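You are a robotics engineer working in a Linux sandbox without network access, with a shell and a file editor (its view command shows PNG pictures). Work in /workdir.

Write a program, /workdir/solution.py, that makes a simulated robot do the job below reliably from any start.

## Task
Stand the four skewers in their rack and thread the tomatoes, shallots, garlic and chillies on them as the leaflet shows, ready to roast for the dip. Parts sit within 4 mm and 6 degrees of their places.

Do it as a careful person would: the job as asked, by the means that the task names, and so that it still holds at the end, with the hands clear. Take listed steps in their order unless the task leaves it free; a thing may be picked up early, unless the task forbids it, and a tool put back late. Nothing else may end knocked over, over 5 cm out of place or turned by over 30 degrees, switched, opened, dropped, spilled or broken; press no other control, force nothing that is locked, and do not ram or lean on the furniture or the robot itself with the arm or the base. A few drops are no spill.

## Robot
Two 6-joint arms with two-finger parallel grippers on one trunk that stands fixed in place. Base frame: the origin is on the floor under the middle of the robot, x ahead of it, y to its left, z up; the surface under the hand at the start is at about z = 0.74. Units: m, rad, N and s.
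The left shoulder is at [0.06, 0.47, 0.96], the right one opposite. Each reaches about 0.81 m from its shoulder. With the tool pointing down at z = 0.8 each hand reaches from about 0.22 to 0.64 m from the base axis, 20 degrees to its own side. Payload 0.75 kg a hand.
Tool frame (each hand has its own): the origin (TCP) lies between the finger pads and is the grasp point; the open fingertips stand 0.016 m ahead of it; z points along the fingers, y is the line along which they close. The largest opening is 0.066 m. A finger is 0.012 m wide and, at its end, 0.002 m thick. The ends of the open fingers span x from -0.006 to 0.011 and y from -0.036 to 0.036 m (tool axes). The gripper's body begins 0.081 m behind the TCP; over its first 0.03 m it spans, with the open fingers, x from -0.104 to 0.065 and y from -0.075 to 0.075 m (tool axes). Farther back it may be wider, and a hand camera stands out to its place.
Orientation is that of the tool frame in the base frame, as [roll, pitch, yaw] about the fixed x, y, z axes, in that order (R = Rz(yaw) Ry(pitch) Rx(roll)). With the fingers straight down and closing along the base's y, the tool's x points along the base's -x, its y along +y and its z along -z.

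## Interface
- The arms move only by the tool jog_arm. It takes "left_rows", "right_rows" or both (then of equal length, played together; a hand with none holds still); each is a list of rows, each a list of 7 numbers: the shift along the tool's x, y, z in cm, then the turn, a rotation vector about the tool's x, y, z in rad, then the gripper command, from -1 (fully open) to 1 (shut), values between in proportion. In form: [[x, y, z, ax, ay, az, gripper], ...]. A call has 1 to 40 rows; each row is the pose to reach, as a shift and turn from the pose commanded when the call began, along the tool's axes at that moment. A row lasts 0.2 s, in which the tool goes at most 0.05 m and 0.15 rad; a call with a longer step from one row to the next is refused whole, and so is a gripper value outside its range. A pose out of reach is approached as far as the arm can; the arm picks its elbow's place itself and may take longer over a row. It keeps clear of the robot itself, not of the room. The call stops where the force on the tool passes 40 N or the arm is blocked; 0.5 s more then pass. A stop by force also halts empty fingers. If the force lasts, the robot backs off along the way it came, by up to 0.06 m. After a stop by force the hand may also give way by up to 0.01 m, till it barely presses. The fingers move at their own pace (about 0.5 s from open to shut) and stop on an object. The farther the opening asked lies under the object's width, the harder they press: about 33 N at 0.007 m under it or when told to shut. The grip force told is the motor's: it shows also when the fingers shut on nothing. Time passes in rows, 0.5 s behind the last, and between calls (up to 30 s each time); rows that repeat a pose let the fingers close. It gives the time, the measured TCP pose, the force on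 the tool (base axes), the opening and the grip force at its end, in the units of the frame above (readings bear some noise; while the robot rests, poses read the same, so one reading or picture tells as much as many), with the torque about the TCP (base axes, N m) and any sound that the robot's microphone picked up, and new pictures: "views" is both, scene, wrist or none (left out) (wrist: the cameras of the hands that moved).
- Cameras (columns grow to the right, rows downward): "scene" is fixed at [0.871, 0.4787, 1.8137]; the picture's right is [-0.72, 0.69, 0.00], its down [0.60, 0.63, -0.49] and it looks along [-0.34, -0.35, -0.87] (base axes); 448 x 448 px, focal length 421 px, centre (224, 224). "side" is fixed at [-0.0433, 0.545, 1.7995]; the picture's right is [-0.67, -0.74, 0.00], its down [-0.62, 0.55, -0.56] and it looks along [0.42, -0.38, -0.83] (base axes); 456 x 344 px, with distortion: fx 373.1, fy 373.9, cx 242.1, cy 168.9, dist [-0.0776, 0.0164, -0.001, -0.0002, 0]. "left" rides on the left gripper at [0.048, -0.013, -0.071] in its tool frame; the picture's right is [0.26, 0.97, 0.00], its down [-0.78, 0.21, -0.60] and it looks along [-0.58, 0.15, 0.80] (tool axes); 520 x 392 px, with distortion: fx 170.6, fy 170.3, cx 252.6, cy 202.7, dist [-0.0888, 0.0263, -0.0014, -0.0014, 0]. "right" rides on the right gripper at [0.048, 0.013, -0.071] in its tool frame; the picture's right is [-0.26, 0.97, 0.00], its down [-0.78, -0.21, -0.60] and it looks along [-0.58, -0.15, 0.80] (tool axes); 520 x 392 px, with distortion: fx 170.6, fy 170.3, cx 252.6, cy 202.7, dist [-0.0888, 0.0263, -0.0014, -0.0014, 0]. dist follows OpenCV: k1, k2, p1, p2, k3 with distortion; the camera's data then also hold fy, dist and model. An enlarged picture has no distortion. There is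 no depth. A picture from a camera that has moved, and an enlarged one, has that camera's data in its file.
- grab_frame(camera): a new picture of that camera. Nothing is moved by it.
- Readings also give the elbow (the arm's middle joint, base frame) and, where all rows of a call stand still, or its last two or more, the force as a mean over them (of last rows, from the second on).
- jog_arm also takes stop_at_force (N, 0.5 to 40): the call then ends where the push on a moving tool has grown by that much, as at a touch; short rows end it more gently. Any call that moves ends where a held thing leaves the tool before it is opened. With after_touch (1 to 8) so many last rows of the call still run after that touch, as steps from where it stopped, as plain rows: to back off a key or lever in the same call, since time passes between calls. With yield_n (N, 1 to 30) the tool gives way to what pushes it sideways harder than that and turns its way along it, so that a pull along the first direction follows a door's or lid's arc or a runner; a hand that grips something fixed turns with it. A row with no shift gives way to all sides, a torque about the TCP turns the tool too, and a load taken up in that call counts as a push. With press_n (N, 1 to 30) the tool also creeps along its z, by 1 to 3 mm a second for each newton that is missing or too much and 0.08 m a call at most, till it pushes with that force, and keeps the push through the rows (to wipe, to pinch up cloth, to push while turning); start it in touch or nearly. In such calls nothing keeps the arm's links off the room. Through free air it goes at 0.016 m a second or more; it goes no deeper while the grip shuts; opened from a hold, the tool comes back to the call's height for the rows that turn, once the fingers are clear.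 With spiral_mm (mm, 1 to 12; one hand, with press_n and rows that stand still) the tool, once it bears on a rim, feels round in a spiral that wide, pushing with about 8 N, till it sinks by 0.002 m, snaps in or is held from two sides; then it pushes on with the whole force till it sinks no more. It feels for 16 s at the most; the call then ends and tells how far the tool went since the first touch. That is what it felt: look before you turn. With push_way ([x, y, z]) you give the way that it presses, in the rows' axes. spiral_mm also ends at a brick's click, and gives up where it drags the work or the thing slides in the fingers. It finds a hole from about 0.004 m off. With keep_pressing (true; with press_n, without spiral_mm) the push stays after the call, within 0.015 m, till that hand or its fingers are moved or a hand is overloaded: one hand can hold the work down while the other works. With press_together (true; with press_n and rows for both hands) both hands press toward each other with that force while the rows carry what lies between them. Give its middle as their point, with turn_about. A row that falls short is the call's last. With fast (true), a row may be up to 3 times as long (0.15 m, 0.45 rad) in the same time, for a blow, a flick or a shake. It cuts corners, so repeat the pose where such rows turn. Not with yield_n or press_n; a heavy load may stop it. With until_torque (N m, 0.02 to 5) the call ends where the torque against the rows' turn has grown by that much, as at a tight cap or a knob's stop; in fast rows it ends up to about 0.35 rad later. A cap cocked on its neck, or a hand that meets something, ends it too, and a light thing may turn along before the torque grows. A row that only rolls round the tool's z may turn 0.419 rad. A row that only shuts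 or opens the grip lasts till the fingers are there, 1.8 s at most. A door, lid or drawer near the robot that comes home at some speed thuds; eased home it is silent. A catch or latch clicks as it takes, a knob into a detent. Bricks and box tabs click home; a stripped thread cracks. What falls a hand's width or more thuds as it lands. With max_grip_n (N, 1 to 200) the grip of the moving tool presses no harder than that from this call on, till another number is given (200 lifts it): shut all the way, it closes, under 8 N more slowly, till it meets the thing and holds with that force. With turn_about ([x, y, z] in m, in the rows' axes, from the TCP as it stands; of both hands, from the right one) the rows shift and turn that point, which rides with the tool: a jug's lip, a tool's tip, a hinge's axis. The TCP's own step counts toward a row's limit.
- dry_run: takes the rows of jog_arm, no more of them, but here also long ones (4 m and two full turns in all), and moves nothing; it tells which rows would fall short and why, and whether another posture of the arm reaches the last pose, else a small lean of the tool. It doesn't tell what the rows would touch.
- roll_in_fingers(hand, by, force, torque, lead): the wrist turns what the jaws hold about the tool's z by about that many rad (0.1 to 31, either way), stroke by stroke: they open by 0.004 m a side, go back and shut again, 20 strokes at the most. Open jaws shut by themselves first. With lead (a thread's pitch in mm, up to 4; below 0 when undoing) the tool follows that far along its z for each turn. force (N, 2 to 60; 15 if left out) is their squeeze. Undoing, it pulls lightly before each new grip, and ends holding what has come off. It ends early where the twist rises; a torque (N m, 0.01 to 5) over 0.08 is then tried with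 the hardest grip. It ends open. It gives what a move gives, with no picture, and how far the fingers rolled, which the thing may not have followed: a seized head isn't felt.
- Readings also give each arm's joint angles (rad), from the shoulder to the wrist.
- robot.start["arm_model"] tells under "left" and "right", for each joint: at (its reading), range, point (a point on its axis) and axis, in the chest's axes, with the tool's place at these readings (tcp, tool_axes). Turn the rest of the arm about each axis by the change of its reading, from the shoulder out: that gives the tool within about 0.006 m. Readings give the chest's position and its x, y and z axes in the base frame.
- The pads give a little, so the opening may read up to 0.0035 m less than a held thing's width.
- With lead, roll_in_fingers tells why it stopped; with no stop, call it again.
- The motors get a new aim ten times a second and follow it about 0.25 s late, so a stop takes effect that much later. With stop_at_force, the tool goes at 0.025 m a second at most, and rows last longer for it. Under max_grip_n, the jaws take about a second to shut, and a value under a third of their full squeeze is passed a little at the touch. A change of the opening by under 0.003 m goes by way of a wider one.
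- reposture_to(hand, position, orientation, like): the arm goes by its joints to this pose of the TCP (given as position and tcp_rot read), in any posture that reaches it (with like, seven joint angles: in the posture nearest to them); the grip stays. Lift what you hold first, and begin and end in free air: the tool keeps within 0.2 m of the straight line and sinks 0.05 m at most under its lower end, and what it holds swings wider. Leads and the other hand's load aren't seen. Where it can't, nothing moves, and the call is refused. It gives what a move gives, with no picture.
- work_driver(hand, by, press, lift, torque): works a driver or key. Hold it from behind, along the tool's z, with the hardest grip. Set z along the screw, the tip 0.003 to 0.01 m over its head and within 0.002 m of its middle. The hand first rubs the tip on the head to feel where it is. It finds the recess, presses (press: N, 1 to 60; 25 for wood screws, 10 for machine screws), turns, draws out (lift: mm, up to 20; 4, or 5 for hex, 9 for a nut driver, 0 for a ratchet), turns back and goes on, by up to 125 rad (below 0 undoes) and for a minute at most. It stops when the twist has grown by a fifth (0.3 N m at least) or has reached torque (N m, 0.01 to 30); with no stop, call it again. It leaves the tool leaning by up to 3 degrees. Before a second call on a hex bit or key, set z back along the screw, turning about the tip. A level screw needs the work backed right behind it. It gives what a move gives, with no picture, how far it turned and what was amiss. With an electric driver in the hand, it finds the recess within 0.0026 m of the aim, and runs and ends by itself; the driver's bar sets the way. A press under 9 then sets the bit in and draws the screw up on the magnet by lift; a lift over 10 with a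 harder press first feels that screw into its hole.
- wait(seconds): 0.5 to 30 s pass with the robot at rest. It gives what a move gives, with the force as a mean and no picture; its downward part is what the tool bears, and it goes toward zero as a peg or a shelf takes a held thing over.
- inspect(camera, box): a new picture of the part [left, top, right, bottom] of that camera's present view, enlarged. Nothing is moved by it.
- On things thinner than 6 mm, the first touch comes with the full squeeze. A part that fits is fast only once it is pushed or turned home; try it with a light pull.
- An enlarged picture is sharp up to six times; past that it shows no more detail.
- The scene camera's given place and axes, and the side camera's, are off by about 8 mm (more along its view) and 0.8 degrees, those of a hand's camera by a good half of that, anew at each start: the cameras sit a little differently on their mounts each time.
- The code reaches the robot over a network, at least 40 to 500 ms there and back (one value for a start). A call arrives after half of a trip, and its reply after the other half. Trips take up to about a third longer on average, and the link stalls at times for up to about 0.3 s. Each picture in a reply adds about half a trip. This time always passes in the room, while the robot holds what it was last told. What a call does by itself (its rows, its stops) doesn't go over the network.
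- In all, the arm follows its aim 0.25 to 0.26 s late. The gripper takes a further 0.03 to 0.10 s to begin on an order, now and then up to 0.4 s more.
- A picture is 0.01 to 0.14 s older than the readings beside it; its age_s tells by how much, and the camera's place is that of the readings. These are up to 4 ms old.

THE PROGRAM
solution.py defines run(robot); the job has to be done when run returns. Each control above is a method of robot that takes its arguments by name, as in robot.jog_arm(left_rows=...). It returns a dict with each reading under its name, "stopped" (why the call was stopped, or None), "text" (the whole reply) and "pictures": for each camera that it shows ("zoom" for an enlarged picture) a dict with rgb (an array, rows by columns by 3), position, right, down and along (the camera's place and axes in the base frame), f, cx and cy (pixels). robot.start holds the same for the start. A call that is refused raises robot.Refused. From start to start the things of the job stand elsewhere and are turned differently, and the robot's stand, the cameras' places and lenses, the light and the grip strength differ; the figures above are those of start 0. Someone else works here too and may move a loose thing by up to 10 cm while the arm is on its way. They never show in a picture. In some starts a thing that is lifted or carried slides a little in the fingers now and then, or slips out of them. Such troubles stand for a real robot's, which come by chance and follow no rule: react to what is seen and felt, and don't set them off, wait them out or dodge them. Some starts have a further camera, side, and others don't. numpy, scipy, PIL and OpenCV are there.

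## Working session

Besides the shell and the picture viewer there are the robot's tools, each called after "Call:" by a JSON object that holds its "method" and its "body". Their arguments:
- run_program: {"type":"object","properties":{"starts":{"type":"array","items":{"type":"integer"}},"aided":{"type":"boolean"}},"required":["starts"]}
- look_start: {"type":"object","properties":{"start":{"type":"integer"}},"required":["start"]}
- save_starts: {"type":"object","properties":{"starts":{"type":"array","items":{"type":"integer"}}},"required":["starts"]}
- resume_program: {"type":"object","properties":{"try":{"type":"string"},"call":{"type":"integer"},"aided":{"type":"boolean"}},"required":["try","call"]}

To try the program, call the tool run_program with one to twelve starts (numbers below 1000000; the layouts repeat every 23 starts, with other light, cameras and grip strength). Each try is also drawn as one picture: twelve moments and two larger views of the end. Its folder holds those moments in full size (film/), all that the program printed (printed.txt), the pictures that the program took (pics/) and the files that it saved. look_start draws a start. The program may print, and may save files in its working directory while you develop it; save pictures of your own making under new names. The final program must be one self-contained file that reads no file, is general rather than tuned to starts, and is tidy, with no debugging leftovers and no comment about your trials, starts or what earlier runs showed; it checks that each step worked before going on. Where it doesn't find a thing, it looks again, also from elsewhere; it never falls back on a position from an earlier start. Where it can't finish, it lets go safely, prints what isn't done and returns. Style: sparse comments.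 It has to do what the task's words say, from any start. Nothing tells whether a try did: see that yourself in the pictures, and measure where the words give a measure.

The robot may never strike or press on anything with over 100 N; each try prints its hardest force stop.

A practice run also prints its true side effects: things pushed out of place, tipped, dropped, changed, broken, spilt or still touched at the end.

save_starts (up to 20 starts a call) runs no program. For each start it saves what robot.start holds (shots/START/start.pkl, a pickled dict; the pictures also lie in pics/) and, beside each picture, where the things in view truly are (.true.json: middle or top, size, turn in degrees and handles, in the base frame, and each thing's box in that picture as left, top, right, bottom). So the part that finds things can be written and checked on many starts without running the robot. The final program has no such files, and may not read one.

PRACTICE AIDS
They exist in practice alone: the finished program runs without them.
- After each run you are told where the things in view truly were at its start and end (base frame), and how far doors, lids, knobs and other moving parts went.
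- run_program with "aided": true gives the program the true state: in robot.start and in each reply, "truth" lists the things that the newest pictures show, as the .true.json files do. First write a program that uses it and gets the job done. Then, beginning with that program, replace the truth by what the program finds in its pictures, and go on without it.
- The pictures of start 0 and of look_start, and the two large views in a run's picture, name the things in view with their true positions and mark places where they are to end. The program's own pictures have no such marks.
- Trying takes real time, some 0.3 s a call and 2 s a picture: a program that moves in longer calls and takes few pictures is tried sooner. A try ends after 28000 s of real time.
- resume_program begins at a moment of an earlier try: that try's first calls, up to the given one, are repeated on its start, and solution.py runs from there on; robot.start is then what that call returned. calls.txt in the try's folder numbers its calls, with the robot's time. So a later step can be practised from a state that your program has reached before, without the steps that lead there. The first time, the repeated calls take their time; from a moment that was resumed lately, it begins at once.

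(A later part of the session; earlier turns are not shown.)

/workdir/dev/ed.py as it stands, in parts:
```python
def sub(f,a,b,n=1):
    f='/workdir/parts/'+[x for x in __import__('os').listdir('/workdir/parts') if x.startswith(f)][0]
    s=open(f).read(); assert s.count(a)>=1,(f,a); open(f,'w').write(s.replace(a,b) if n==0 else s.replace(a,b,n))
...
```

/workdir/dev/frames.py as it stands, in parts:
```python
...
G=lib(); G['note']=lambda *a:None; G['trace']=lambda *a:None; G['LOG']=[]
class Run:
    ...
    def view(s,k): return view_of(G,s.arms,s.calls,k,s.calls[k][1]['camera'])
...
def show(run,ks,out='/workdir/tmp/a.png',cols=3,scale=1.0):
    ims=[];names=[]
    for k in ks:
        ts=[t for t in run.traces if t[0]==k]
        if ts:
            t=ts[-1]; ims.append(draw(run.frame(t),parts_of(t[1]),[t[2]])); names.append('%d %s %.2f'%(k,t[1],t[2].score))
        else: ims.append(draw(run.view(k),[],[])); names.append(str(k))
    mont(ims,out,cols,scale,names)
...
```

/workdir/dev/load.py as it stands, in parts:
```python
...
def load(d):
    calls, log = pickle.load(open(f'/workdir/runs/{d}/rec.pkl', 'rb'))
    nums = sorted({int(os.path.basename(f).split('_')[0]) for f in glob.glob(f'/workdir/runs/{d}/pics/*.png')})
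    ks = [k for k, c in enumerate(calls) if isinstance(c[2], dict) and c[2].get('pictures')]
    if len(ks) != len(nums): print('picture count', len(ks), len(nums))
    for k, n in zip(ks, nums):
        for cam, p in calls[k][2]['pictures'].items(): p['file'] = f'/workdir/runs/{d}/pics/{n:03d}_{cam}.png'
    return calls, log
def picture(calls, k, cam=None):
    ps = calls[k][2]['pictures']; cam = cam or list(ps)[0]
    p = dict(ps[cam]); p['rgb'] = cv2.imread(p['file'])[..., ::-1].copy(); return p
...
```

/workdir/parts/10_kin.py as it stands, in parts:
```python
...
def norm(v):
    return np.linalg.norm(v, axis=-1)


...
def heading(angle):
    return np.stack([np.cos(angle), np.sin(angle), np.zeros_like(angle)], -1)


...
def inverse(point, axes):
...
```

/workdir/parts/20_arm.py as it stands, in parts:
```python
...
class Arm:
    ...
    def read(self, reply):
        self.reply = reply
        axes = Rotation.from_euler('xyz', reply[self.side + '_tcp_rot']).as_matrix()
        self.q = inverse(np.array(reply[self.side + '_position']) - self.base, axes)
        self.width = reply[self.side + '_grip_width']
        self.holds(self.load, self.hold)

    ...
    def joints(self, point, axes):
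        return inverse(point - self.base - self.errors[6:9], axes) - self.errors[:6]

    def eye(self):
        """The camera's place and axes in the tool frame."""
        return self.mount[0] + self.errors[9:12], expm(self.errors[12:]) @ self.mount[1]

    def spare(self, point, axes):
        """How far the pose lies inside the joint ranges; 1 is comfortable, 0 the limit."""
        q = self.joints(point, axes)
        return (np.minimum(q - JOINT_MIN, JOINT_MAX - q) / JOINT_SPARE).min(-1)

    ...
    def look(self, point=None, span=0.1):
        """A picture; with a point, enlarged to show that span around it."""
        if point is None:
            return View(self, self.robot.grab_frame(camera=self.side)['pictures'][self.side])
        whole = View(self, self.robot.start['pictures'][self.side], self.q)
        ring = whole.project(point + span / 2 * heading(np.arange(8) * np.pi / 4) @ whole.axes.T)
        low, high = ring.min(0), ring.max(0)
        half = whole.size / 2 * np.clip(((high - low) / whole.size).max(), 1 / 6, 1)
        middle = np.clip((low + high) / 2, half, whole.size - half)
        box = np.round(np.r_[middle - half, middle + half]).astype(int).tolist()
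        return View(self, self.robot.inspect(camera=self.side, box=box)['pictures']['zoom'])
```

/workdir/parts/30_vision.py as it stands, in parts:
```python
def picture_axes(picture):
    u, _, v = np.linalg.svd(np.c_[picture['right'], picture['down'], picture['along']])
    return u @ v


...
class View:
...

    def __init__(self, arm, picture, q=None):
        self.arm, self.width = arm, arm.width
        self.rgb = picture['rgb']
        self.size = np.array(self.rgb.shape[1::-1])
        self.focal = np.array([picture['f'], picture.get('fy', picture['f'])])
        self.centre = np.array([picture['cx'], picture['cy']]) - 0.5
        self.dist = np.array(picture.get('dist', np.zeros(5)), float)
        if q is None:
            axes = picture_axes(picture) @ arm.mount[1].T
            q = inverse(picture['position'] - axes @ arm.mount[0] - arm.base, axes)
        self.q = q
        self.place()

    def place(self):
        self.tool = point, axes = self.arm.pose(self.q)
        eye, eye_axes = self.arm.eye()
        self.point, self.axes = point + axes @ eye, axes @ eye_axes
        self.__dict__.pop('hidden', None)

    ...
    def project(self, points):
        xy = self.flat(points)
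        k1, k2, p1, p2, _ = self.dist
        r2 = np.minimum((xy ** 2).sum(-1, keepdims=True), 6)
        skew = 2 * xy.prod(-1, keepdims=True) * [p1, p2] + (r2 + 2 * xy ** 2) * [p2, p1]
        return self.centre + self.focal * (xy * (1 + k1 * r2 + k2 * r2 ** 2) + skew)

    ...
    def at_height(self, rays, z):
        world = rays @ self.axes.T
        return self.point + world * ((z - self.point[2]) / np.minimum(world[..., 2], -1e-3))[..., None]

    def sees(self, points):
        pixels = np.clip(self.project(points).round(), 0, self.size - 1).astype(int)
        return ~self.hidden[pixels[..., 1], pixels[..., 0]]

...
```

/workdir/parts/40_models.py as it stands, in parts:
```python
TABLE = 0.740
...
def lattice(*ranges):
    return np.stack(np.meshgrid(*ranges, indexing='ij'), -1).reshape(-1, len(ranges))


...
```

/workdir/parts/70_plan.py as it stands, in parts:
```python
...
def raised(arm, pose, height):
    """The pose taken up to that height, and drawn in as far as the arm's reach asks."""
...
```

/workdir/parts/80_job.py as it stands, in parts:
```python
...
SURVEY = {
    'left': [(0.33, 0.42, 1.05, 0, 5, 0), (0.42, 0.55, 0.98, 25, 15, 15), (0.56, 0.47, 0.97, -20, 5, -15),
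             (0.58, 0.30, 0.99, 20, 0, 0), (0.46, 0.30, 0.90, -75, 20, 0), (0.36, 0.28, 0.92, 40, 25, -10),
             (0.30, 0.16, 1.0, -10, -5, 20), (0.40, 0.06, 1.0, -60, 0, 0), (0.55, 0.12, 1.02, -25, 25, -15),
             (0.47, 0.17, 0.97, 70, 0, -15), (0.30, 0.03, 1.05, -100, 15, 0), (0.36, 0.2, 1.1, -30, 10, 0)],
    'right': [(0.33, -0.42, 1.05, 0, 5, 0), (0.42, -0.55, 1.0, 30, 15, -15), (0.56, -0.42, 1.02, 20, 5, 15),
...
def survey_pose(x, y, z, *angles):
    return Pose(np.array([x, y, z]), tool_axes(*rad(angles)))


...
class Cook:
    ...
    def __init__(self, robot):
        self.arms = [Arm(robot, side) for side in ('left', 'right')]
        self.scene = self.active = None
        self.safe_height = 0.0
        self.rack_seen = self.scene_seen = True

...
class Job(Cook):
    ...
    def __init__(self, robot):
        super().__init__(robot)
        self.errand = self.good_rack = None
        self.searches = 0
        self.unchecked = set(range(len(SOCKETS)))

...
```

```bash
cd /workdir && cat > tmp/t19.py <<'EOF'
import sys; sys.path.insert(0,'dev')
from frames import *
np.set_printoptions(precision=1,suppress=True,linewidth=170)
for name in sys.argv[1:]:
    r=Run(name); out={}
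    for k,c in enumerate(r.calls):
        if c[0] in('jog_arm','reposture_to') and isinstance(c[2],dict): last=c[2]; by=c[1]['_by'][1:3]
        if c[0] in ('inspect','grab_frame'):
            side=c[1]['camera']; a=r.arms[side]; a.read(last)
            p=list(c[2]['pictures'].values())[0]
            axes=G['picture_axes'](p)@a.mount[1].T
            pos=np.array(p['position'])-axes@a.mount[0]
            d=(pos-last[side+'_position'])*1000
            out.setdefault((side,*by),[]).append(np.r_[d,d@axes,np.linalg.norm(d)])
    for key,v in sorted(out.items()): print(name,key,len(v),np.mean(v,0),np.std(v,0))
print(last['text'][:300]); print(p)
EOF
python tmp/t19.py 016_start6
```

```text
016_start6 ('left', 'follow', 'move') 23 [ 0.4 -0.2  0.5 -0.5  0.2 -0.3  0.8] [0.2 0.2 0.2 0.4 0.1 0.2 0.2]
016_start6 ('left', 'follow', 'settle') 10 [ 0.3 -0.2  0.5 -0.5  0.2 -0.2  0.7] [0.1 0.2 0.2 0.4 0.1 0.1 0.2]
016_start6 ('left', 'follow', 'travel') 149 [ 0.2 -0.1  0.4 -0.2  0.1 -0.3  0.6] [0.2 0.3 0.3 0.4 0.2 0.3 0.3]
016_start6 ('left', 'set_opening', 'take') 13 [ 0.3 -0.1  0.5 -0.5  0.  -0.3  0.7] [0.3 0.3 0.2 0.3 0.2 0.1 0.2]
016_start6 ('right', 'follow', 'move') 12 [ 0.3 -0.8 -0.3  0.9  0.2 -0.   1.1] [0.4 0.7 0.3 0.7 0.4 0.2 0.5]
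016_start6 ('right', 'follow', 'settle') 8 [ 0.2 -0.6 -0.3  0.7  0.1  0.   0.9] [0.4 0.6 0.2 0.6 0.4 0.2 0.5]
016_start6 ('right', 'follow', 'travel') 130 [ 0.1 -0.6 -0.2  0.6 -0.   0.1  0.9] [0.5 0.5 0.3 0.5 0.5 0.3 0.5]
016_start6 ('right', 'set_opening', 'take') 6 [ 0.1 -0.5 -0.2  0.7  0.1  0.   1. ] [0.7 0.4 0.3 0.2 0.7 0.2 0.3]
clock: 1779.3
left_position: [0.2498, 0.4684, 1.08]
left_tcp_rot: [-3.133, 0.01, -3.124]
left_contact_force: [2.1, 0.5, -0.1]
left_mean force: [1.02, -0.01, 0.03]
left_moment: [0.02, 0.01, 0.0]
left_grip_width: 0.0661
left_finger_force: 0.0
left_joint angles: [0.0, -0.565, 0.0, 2.019, 0.009, 1.677, 
{'position': array([ 0.3, -0.1,  1.2]), 'right': array([-0.4,  0.9,  0.1]), 'down': array([0.6, 0.2, 0.8]), 'along': array([ 0.7,  0.4, -0.6]), 'f': 170.6, 'cx': 252.6, 'cy': 202.7, 'fy': 170.3, 'dist': array([-0.1,  0. , -0. , -0. ,  0. ]), 'model': 'radial', 'age_s': 0.033, 'file': '/workdir/runs/016_start6/pics/975_right.png'}
```

```bash
cd /workdir && cat > tmp/t19.py <<'EOF'
import sys; sys.path.insert(0,'dev')
from frames import *
np.set_printoptions(precision=2,suppress=True,linewidth=170)
for name in sys.argv[1:]:
    r=Run(name); out={}
    for k,c in enumerate(r.calls):
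        if c[0] in('jog_arm','reposture_to') and isinstance(c[2],dict): last=c[2]; by=c[1]['_by'][1:3]
        if c[0] in ('inspect','grab_frame'):
            side=c[1]['camera']; a=r.arms[side]; a.read(last)
            p=list(c[2]['pictures'].values())[0]
            axes=G['picture_axes'](p)@a.mount[1].T
            pos=np.array(p['position'])-axes@a.mount[0]
            R=G['Rotation'].from_euler('xyz',last[side+'_tcp_rot']).as_matrix()
            d=(pos-last[side+'_position'])*1000
            out.setdefault(side,[]).append((d,axes,G['logm'](axes@R.T)*1000,pos,by[0]))
    for side,v in out.items():
        A=np.concatenate([np.c_[np.eye(3),x[1]] for x in v])
        for j,nm in ((0,'pos'),(2,'rot')):
            b=np.concatenate([x[j] for x in v]); s=np.linalg.lstsq(A,b,rcond=None)[0]; res=(b-A@s).reshape(-1,3)
            still=np.array([x[4]=='set_opening' for x in v])
            print(name,side,nm,'base',s[:3],'tool',s[3:],'resid',res.std(0),'still',res[still].std(0),'max',np.abs(res).max())
EOF
python tmp/t19.py 016_start6 016_start1 016_start7
```

```text
016_start6 left pos base [ 0.09 -0.06  1.04] tool [-0.05  0.15  0.67] resid [0.19 0.19 0.31] still [0.27 0.15 0.12] max 2.7793238719897153
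016_start6 left rot base [-1.44 -0.45  1.56] tool [-2.13  1.45  0.89] resid [0.73 0.78 0.8 ] still [0.99 1.08 0.8 ] max 3.8850176339646447
016_start6 right pos base [ 0.64 -0.6   0.38] tool [0.77 0.53 0.47] resid [0.17 0.15 0.25] still [0.26 0.17 0.17] max 1.4505552468452065
016_start6 right rot base [-1.46 -0.55  1.84] tool [0.12 1.21 2.66] resid [0.68 0.64 0.77] still [0.27 0.97 1.76] max 4.787771743447935
016_start1 left pos base [-0.01 -0.16  1.36] tool [0.17 0.01 1.34] resid [0.17 0.17 0.2 ] still [0.18 0.23 0.19] max 0.9221574855052568
016_start1 left rot base [-1.36  0.02 -0.4 ] tool [-0.92  0.79 -0.02] resid [0.77 0.66 0.79] still [1.24 0.69 1.45] max 4.183474454594027
016_start1 right pos base [-0.89 -0.28  0.49] tool [-1.01  0.61  0.74] resid [0.19 0.21 0.28] still [0.24 0.03 0.04] max 0.9324234026964239
016_start1 right rot base [-1.29 -0.11  0.28] tool [-0.29 -0.72 -0.77] resid [0.82 0.85 0.64] still [0.86 1.02 0.67] max 2.5019863831820595
016_start7 left pos base [-0.1  -0.03  0.86] tool [-0.11  0.12  0.85] resid [0.18 0.17 0.34] still [0.21 0.19 0.17] max 2.288953680615806
016_start7 left rot base [-0.42  0.92 -0.38] tool [ 0.58 -0.95 -0.62] resid [0.76 0.96 0.71] still [0.61 1.16 0.83] max 6.458650906887275
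016_start7 right pos base [-0.54  0.45  0.36] tool [-0.52 -0.41  0.5 ] resid [0.22 0.19 0.22] still [0.22 0.19 0.1 ] max 0.6780589638142851
016_start7 right rot base [-0.23  0.93  0.06] tool [-0.89 -1.07  0.09] resid [0.68 0.71 0.75] still [0.81 0.69 0.3 ] max 3.499430722553128
```

```bash
cd /workdir && cat dev/ed.py dev/survey.py && python - <<'EOF'
import sys; sys.path.insert(0,'dev')
from ed import *
sub('30_vision','''    def __init__(self, arm, picture, q=None):
        self.arm, self.width = arm, arm.width
''','''    def __init__(self, arm, picture):
        self.arm, self.q, self.width = arm, arm.q, arm.width
''')
sub('30_vision','''        if q is None:
            axes = picture_axes(picture) @ arm.mount[1].T
            q = inverse(picture['position'] - axes @ arm.mount[0] - arm.base, axes)
        self.q = q
''','')
sub('20_arm',"self.robot.start['pictures'][self.side], self.q)","self.robot.start['pictures'][self.side])")
EOF
ls runs/016_start6 runs/016_start6/film
```

```text
def sub(f,a,b,n=1):
    f='/workdir/parts/'+[x for x in __import__('os').listdir('/workdir/parts') if x.startswith(f)][0]
    s=open(f).read(); assert s.count(a)>=1,(f,a); open(f,'w').write(s.replace(a,b) if n==0 else s.replace(a,b,n))
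def swap(f,start,end,b):
    f='/workdir/parts/'+[x for x in __import__('os').listdir('/workdir/parts') if x.startswith(f)][0]
    s=open(f).read(); i=s.index(start); j=s.index(end,i+1) if end else len(s); open(f,'w').write(s[:i]+b+s[j:])
"""Offline re-run of the survey of recorded runs."""
import sys,time; sys.path.insert(0,'/workdir/dev')
from load import *
G=lib(); G['note']=lambda *a:None; G['LOG']=[]; globals().update({k:v for k,v in G.items() if not k.startswith('__')})
def survey(d):
    calls,log=load(d); rb=Fake(calls); arms={h:Arm(rb,h) for h in('left','right')}; A=list(arms.values())
    views={};tips={}
    for h,a in arms.items():
        if d.startswith('011'):
            ks=[l[2] for l in log if l[1]=='survey' and l[0]==h]; cs=[l[2] for l in log if l[1]=='fing' and l[0]==h]
        else:
            ks=[k for k,c in enumerate(calls) if c[0]=='grab_frame' and c[1]['camera']==h][:12]; cs=[k for k,c in enumerate(calls) if c[0]=='inspect' and c[1]['camera']==h][:4]
        views[a]=[view_of(G,arms,calls,k,h) for k in ks]; a.white=grey_point(views[a]); tips[a]=fingertips([view_of(G,arms,calls,k,h) for k in cs])
    groups,axes=calibrate(A,views,tips); places=adjust(A,groups,tips); sc=Scene(sum(views.values(),[]))
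    kinds=[g[0].kind for g in groups]; places=adjust(A,groups,tips,[sc.resting_height(k,p) for k,p in zip(kinds,places)])
    return calls,A,views,sc,groups,kinds,places,axes
if __name__=='__main__':
  for d in sys.argv[1:]:
    t0=time.time(); calls,A,views,sc,groups,kinds,places,axes=survey(d)
    both=sum(len({s.view.arm for s in g})==2 for g in groups)
    T=calls[0][2].get('truth',[]); e=[]
    for k,p in zip(kinds,places):
        ts=[np.array(t['centre']) for t in T if k.name in t['name'] and norm(np.array(t['centre'])-p)<0.03]
        if ts: e.append(p-ts[0])
    e=np.array(e)*1000
    print(d,[kinds.count(k) for k in KINDS],'rays',sum(map(len,groups)),'both',both,'off',e.mean(0).round(1) if len(e) else '','sd',e.std(0).round(1) if len(e) else '','%.0fs'%(time.time()-t0))
runs/016_start6:
calls.txt
film
film.png
log.txt
pics
printed.txt
rec.pkl
solution.py

runs/016_start6/film:
00_0s.png
01_53s.png
02_105s.png
03_186s.png
04_278s.png
05_437s.png
06_604s.png
07_879s.png
08_1034s.png
09_1279s.png
10_1498s.png
11_1779s.png
```

View /workdir/runs/016_start6/film.png

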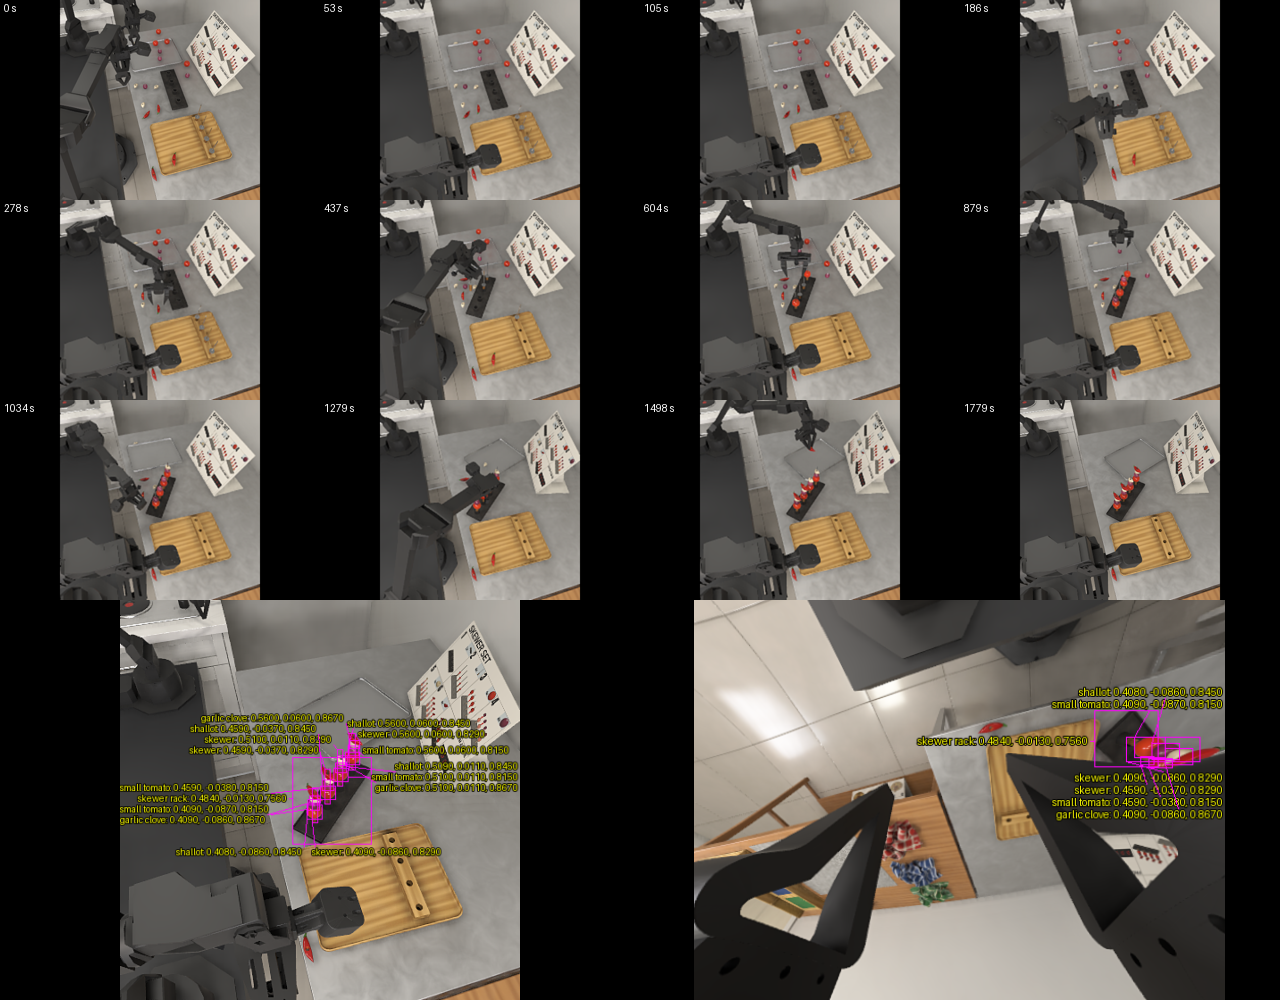

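```bash
cd /workdir && cat > tmp/t20.py <<'EOF'
import sys; sys.path.insert(0,'dev')
from frames import *
np.set_printoptions(precision=3,suppress=True,linewidth=170)
r=Run('016_start6'); TABLE=G['TABLE']
ks=[k for k,c in enumerate(r.calls) if c[0]=='grab_frame' and c[1]['camera']=='right'][:12]
ims=[]
for k in ks:
    v=r.view(k); u=v.project(np.array([0.24,-0.39,0.748])); print(k,u,v.sees(np.array([0.24,-0.39,0.748])),end=' ')
    for ray,rad_,sl,y in G['blobs'](v,G['is_red']):
        p=v.at_height(ray,0.75)
        if p[1]<-0.3 and p[0]<0.3 and p[0]>0.1: print(p,'%.1f'%(1000*rad_*np.linalg.norm(p-v.point)),'%.1f'%sl,end='')
    print()
show(r,ks[:6],'tmp/a.png',3,0.8)
ks=[k for k,c in enumerate(r.calls) if c[0]=='grab_frame' and k>863]
for k in ks:
    v=r.view(k)
    print(k,[np.round(G['ground'](s),2) for s in G['sightings'](v,[G['GARLIC']])],end=';')
EOF
python tmp/t20.py
```

```text
34 [245.48   28.304] True 
37 [ 836.644 -423.559] False 
39 [ 180.288 -749.048] False 
41 [  794.624 -1236.043] False 
44 [28.764 23.564] True 
46 [180.985  88.833] True 
48 [    3.871 -1433.551] False 
51 [-4956.045 -4996.787] False 
53 [ 4170.096 -4652.279] False 
55 [-4956.045 -4996.787] False 
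58 [-1908.879   -83.085] False 
60 [-282.075 -684.652] False 
866 [array([0.58, 0.03, 0.75]), array([ 0.52, -0.02,  0.75])];868 [];870 [array([0.56, 0.01, 0.75]), array([ 0.51, -0.05,  0.75])];872 [];874 [array([ 0.51, -0.03,  0.75]), array([0.57, 0.03, 0.75])];876 [];878 [];880 [];882 [];884 [];886 [];888 [array([0.66, 0.  , 0.75])];891 [array([0.47, 0.05, 0.75])];893 [];895 [array([0.56, 0.1 , 0.75]), array([0.5 , 0.04, 0.75]), array([ 0.45, -0.01,  0.75]), array([0.44, 0.16, 0.75])];897 [array([0.57, 0.23, 0.75]), array([0.56, 0.08, 0.75]), array([0.35, 0.01, 0.75])];899 [];901 [];903 [];905 [];907 [];909 [];911 [array([0.59, 0.07, 0.75]), array([0.53, 0.01, 0.75])];913 [];
```

View /workdir/tmp/a.png

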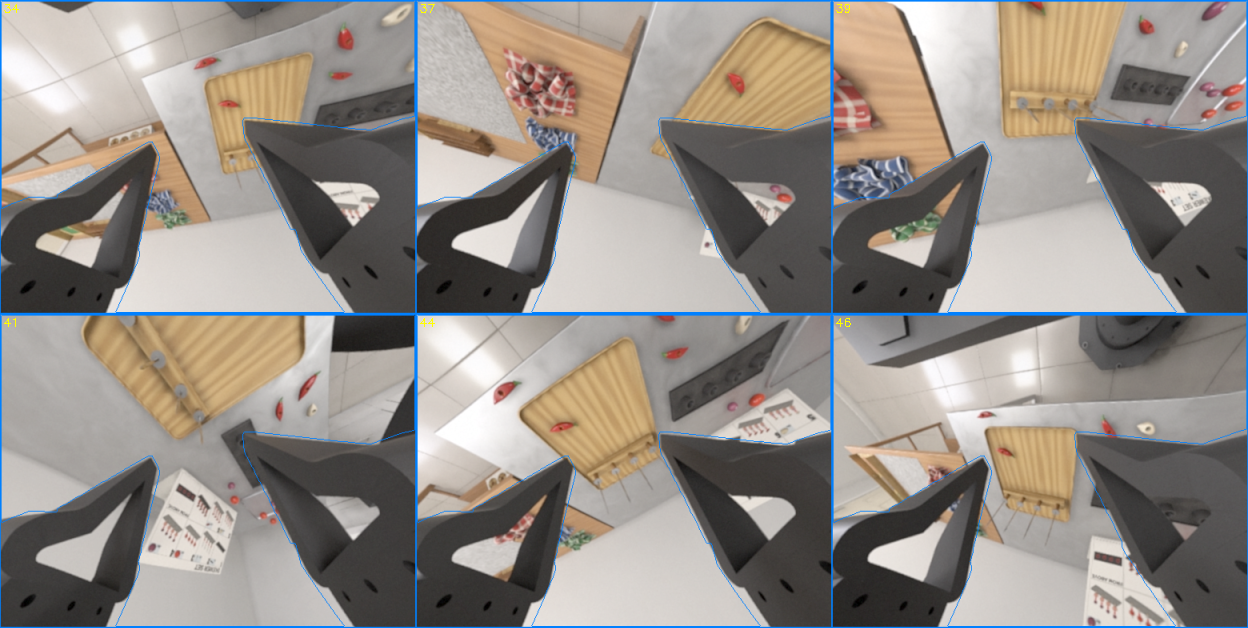

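```bash
cd /workdir && cat > tmp/t21.py <<'EOF'
import sys; sys.path.insert(0,'dev')
from frames import *
globals().update({k:v for k,v in G.items() if not k.startswith('__')})
r=Run('016_start6')
P=lattice(np.arange(0.8,0.2,-0.05),np.arange(0.75,-0.61,-0.05),[0.75])
def cover(S,lowest=0):
    n=np.zeros(len(P),int)
    for side,poses in S.items():
        a=r.arms[side]; v=r.view([k for k,c in enumerate(r.calls) if c[0]=='grab_frame' and c[1]['camera']==side][0])
        for p in poses:
            pose=raised(a,survey_pose(*p),lowest); v.q=a.joints(*pose); v.place()
            if a.spare(*pose)<0.8: print(side,p,a.spare(*pose))
            ok=np.all([v.sees(P+d) for d in 0.025*heading(np.arange(4)*np.pi/2)],0)&((P-v.point)@v.axes[:,2]>0.03)&(norm(P-v.point)<0.5)
            n+=ok
    for x,row in zip(np.arange(0.8,0.2,-0.05),n.reshape(-1,28)): print('%.2f'%x,' '.join('%x'%min(v,15) for v in row))
cover(SURVEY)
S={'left':SURVEY['left']+[(0.27,0.52,0.99,10,-15,0),(0.42,0.66,0.99,60,0,0)],'right':SURVEY['right']+[(0.27,-0.36,0.99,0,-15,0),(0.3,-0.5,0.98,-40,-10,0)]}
cover(S)
EOF
python tmp/t21.py
```

```text
right (0.42, 0.1, 1.0, 60, 35, -10) 0.7902709473818952
0.80 0 0 0 0 1 1 2 2 4 3 3 1 2 4 3 4 2 1 1 2 2 2 2 2 0 0 0 0
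0.75 1 1 0 0 1 1 2 3 4 3 3 1 5 5 5 4 4 4 3 3 2 2 2 2 0 0 1 0
0.70 1 2 1 0 0 0 2 4 4 4 5 6 8 6 6 5 3 4 4 2 3 2 2 3 1 1 2 2
0.65 2 2 2 1 1 1 4 6 5 6 6 7 9 a 7 6 4 5 4 3 4 3 3 3 2 2 2 2
0.60 1 2 2 1 2 3 6 7 6 7 b c d c 9 6 7 7 7 6 5 5 4 3 3 3 2 2
0.55 1 1 3 3 5 6 6 7 9 9 c e e a 9 9 8 9 8 8 6 4 4 2 2 3 3 2
0.50 1 1 3 3 4 6 6 8 8 9 c d c a b 7 6 8 9 8 7 4 4 4 3 3 3 2
0.45 1 1 2 3 3 4 5 7 8 8 b d a 9 9 6 6 7 8 9 7 5 6 4 3 3 2 2
0.40 1 2 2 3 3 2 5 6 6 7 a a 7 8 7 6 6 6 7 7 5 4 4 4 4 3 3 2
0.35 1 2 2 3 2 3 6 5 7 7 8 6 8 7 7 8 7 6 6 4 3 3 4 3 3 3 2 2
0.30 1 2 2 2 2 3 4 5 6 7 7 7 8 8 9 8 9 6 4 3 2 3 3 3 3 3 1 1
0.25 1 1 2 2 2 3 3 5 6 4 4 5 6 7 9 7 6 5 3 2 1 1 1 2 2 2 1 1
0.20 0 1 2 2 2 2 1 2 4 3 3 2 2 3 4 4 3 2 3 3 1 1 1 1 1 1 0 1
right (0.42, 0.1, 1.0, 60, 35, -10) 0.7902709473818952
0.80 0 0 0 0 1 1 2 2 4 3 3 1 2 4 3 4 2 1 1 2 2 2 2 2 0 0 0 0
0.75 1 1 0 1 2 1 2 3 4 3 3 1 5 5 5 4 4 4 3 3 2 2 2 2 0 0 1 0
0.70 1 2 1 1 1 1 2 4 4 4 5 6 8 6 6 5 3 4 4 2 3 2 2 3 1 1 2 2
0.65 2 2 3 2 2 2 4 6 5 6 6 7 9 a 7 6 4 5 4 3 4 3 3 3 2 2 2 2
0.60 1 2 3 3 4 5 6 7 6 7 b c d c 9 6 7 7 7 6 6 6 5 4 4 3 2 3
0.55 1 2 5 5 7 7 6 7 9 9 c e e a 9 9 8 9 8 8 8 6 5 3 3 4 4 3
0.50 3 3 5 5 6 7 6 8 8 9 c d c a b 7 6 8 9 8 8 6 6 5 4 4 4 3
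0.45 2 3 4 5 5 5 5 7 8 8 b d a 9 9 6 6 7 8 9 8 7 8 5 4 4 4 3
0.40 2 4 4 5 5 3 5 6 6 7 a b 7 8 7 6 6 6 7 7 5 6 6 6 5 4 4 3
0.35 2 3 4 5 3 4 6 5 7 8 9 7 8 7 7 9 7 6 6 4 3 4 6 5 5 4 3 3
0.30 2 3 3 4 3 4 4 6 7 8 8 8 8 8 9 9 a 7 4 3 2 3 5 5 5 4 2 2
0.25 3 2 4 4 3 4 4 6 7 5 5 6 6 7 9 8 7 6 4 3 2 2 3 4 4 4 3 3
0.20 2 3 4 3 3 3 2 3 5 4 4 2 2 3 4 4 4 3 4 4 2 2 2 3 3 3 2 3
```

```bash
cd /workdir && cat > tmp/t22.py <<'EOF'
import sys; sys.path.insert(0,'dev')
from load import *
from scipy.spatial.transform import Rotation as R
for name in sys.argv[1:]:
    calls,log=load(name); out=[]
    for l in log:
        if l[0].startswith('load') and len(l)==4 and 'enter' not in calls[l[1]][1]['_by']:
            d=(l[2][0]-l[3][0])*1000; t=np.degrees(R.from_matrix(l[2][1]@l[3][1].T).as_rotvec())
            if np.linalg.norm(d)>3 or np.linalg.norm(t)>7 or l[2][2]<0.68: out.append('%d %s %.2f %s %s'%(l[1],l[0][5:],l[2][2],d.round(0).astype(int),t.round(0).astype(int)))
    print(name,'; '.join(out))
    for k,c in enumerate(calls):
        if isinstance(c[2],dict) and c[2].get('stopped'): print('   stop',k,c[2]['stopped'][:150])
        if isinstance(c[2],dict) and 'sound' in c[2].get('text',''): print('   sound',k,[x for x in c[2]['text'].split('\n') if 'sound' in x][0][:80],c[1]['_by'][1:5])
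EOF
python tmp/t22.py 015_start{0,3,5,14} 016_start{1,2,3,4,6,7}
```

```text
015_start0 792 chilli 0.91 [2 0 3] [18  1 27]
015_start3 218 tomato 1.00 [0 0 2] [1 9 0]; 565 garlic 0.74 [0 0 0] [ 0 10  1]; 569 garlic 0.67 [5 0 4] [-2  7  1]; 572 garlic 0.82 [ 5  0 -8] [-5 -2  0]; 579 garlic 0.84 [ 2  0 -3] [6 0 3]; 761 chilli 0.62 [5 0 2] [  0   6 -20]; 769 chilli 0.56 [ 6 -1 -1] [-4  2 -7]; 777 chilli 0.63 [ 8 -1 -4] [-2 16 -7]; 785 chilli 0.56 [8 0 1] [  0  -6 -21]; 793 chilli 0.63 [8 0 0] [  0  -4 -21]; 801 chilli 0.55 [5 0 1] [ -1  -2 -25]; 809 chilli 0.55 [8 1 0] [ -3  -1 -21]
   stop 815 stopped in row 6 (right hand): the held thing left the tool; the commanded pose is now the measured one
015_start5 126 skewer 0.84 [0 0 4] [ 0 -3  0]; 723 chilli 0.93 [ 5  1 -4] [ 2 -3  1]
015_start14 117 skewer 0.74 [ 3  0 -2] [0 4 0]; 143 skewer 0.74 [ 3  1 -1] [0 4 0]; 577 shallot 0.97 [ 3  0 -2] [0 3 0]; 868 chilli 0.97 [ 2  0 -2] [-12   1 -15]; 886 chilli 0.86 [1 0 3] [ 0 -2 -3]
016_start1 210 tomato 1.00 [2 0 2] [-6  2  2]
016_start2 142 skewer 0.85 [-2  0 -3] [ 0 -3  0]; 406 tomato 0.86 [2 0 3] [  0 -10   0]
016_start3 
016_start4 
016_start6 
016_start7 
```

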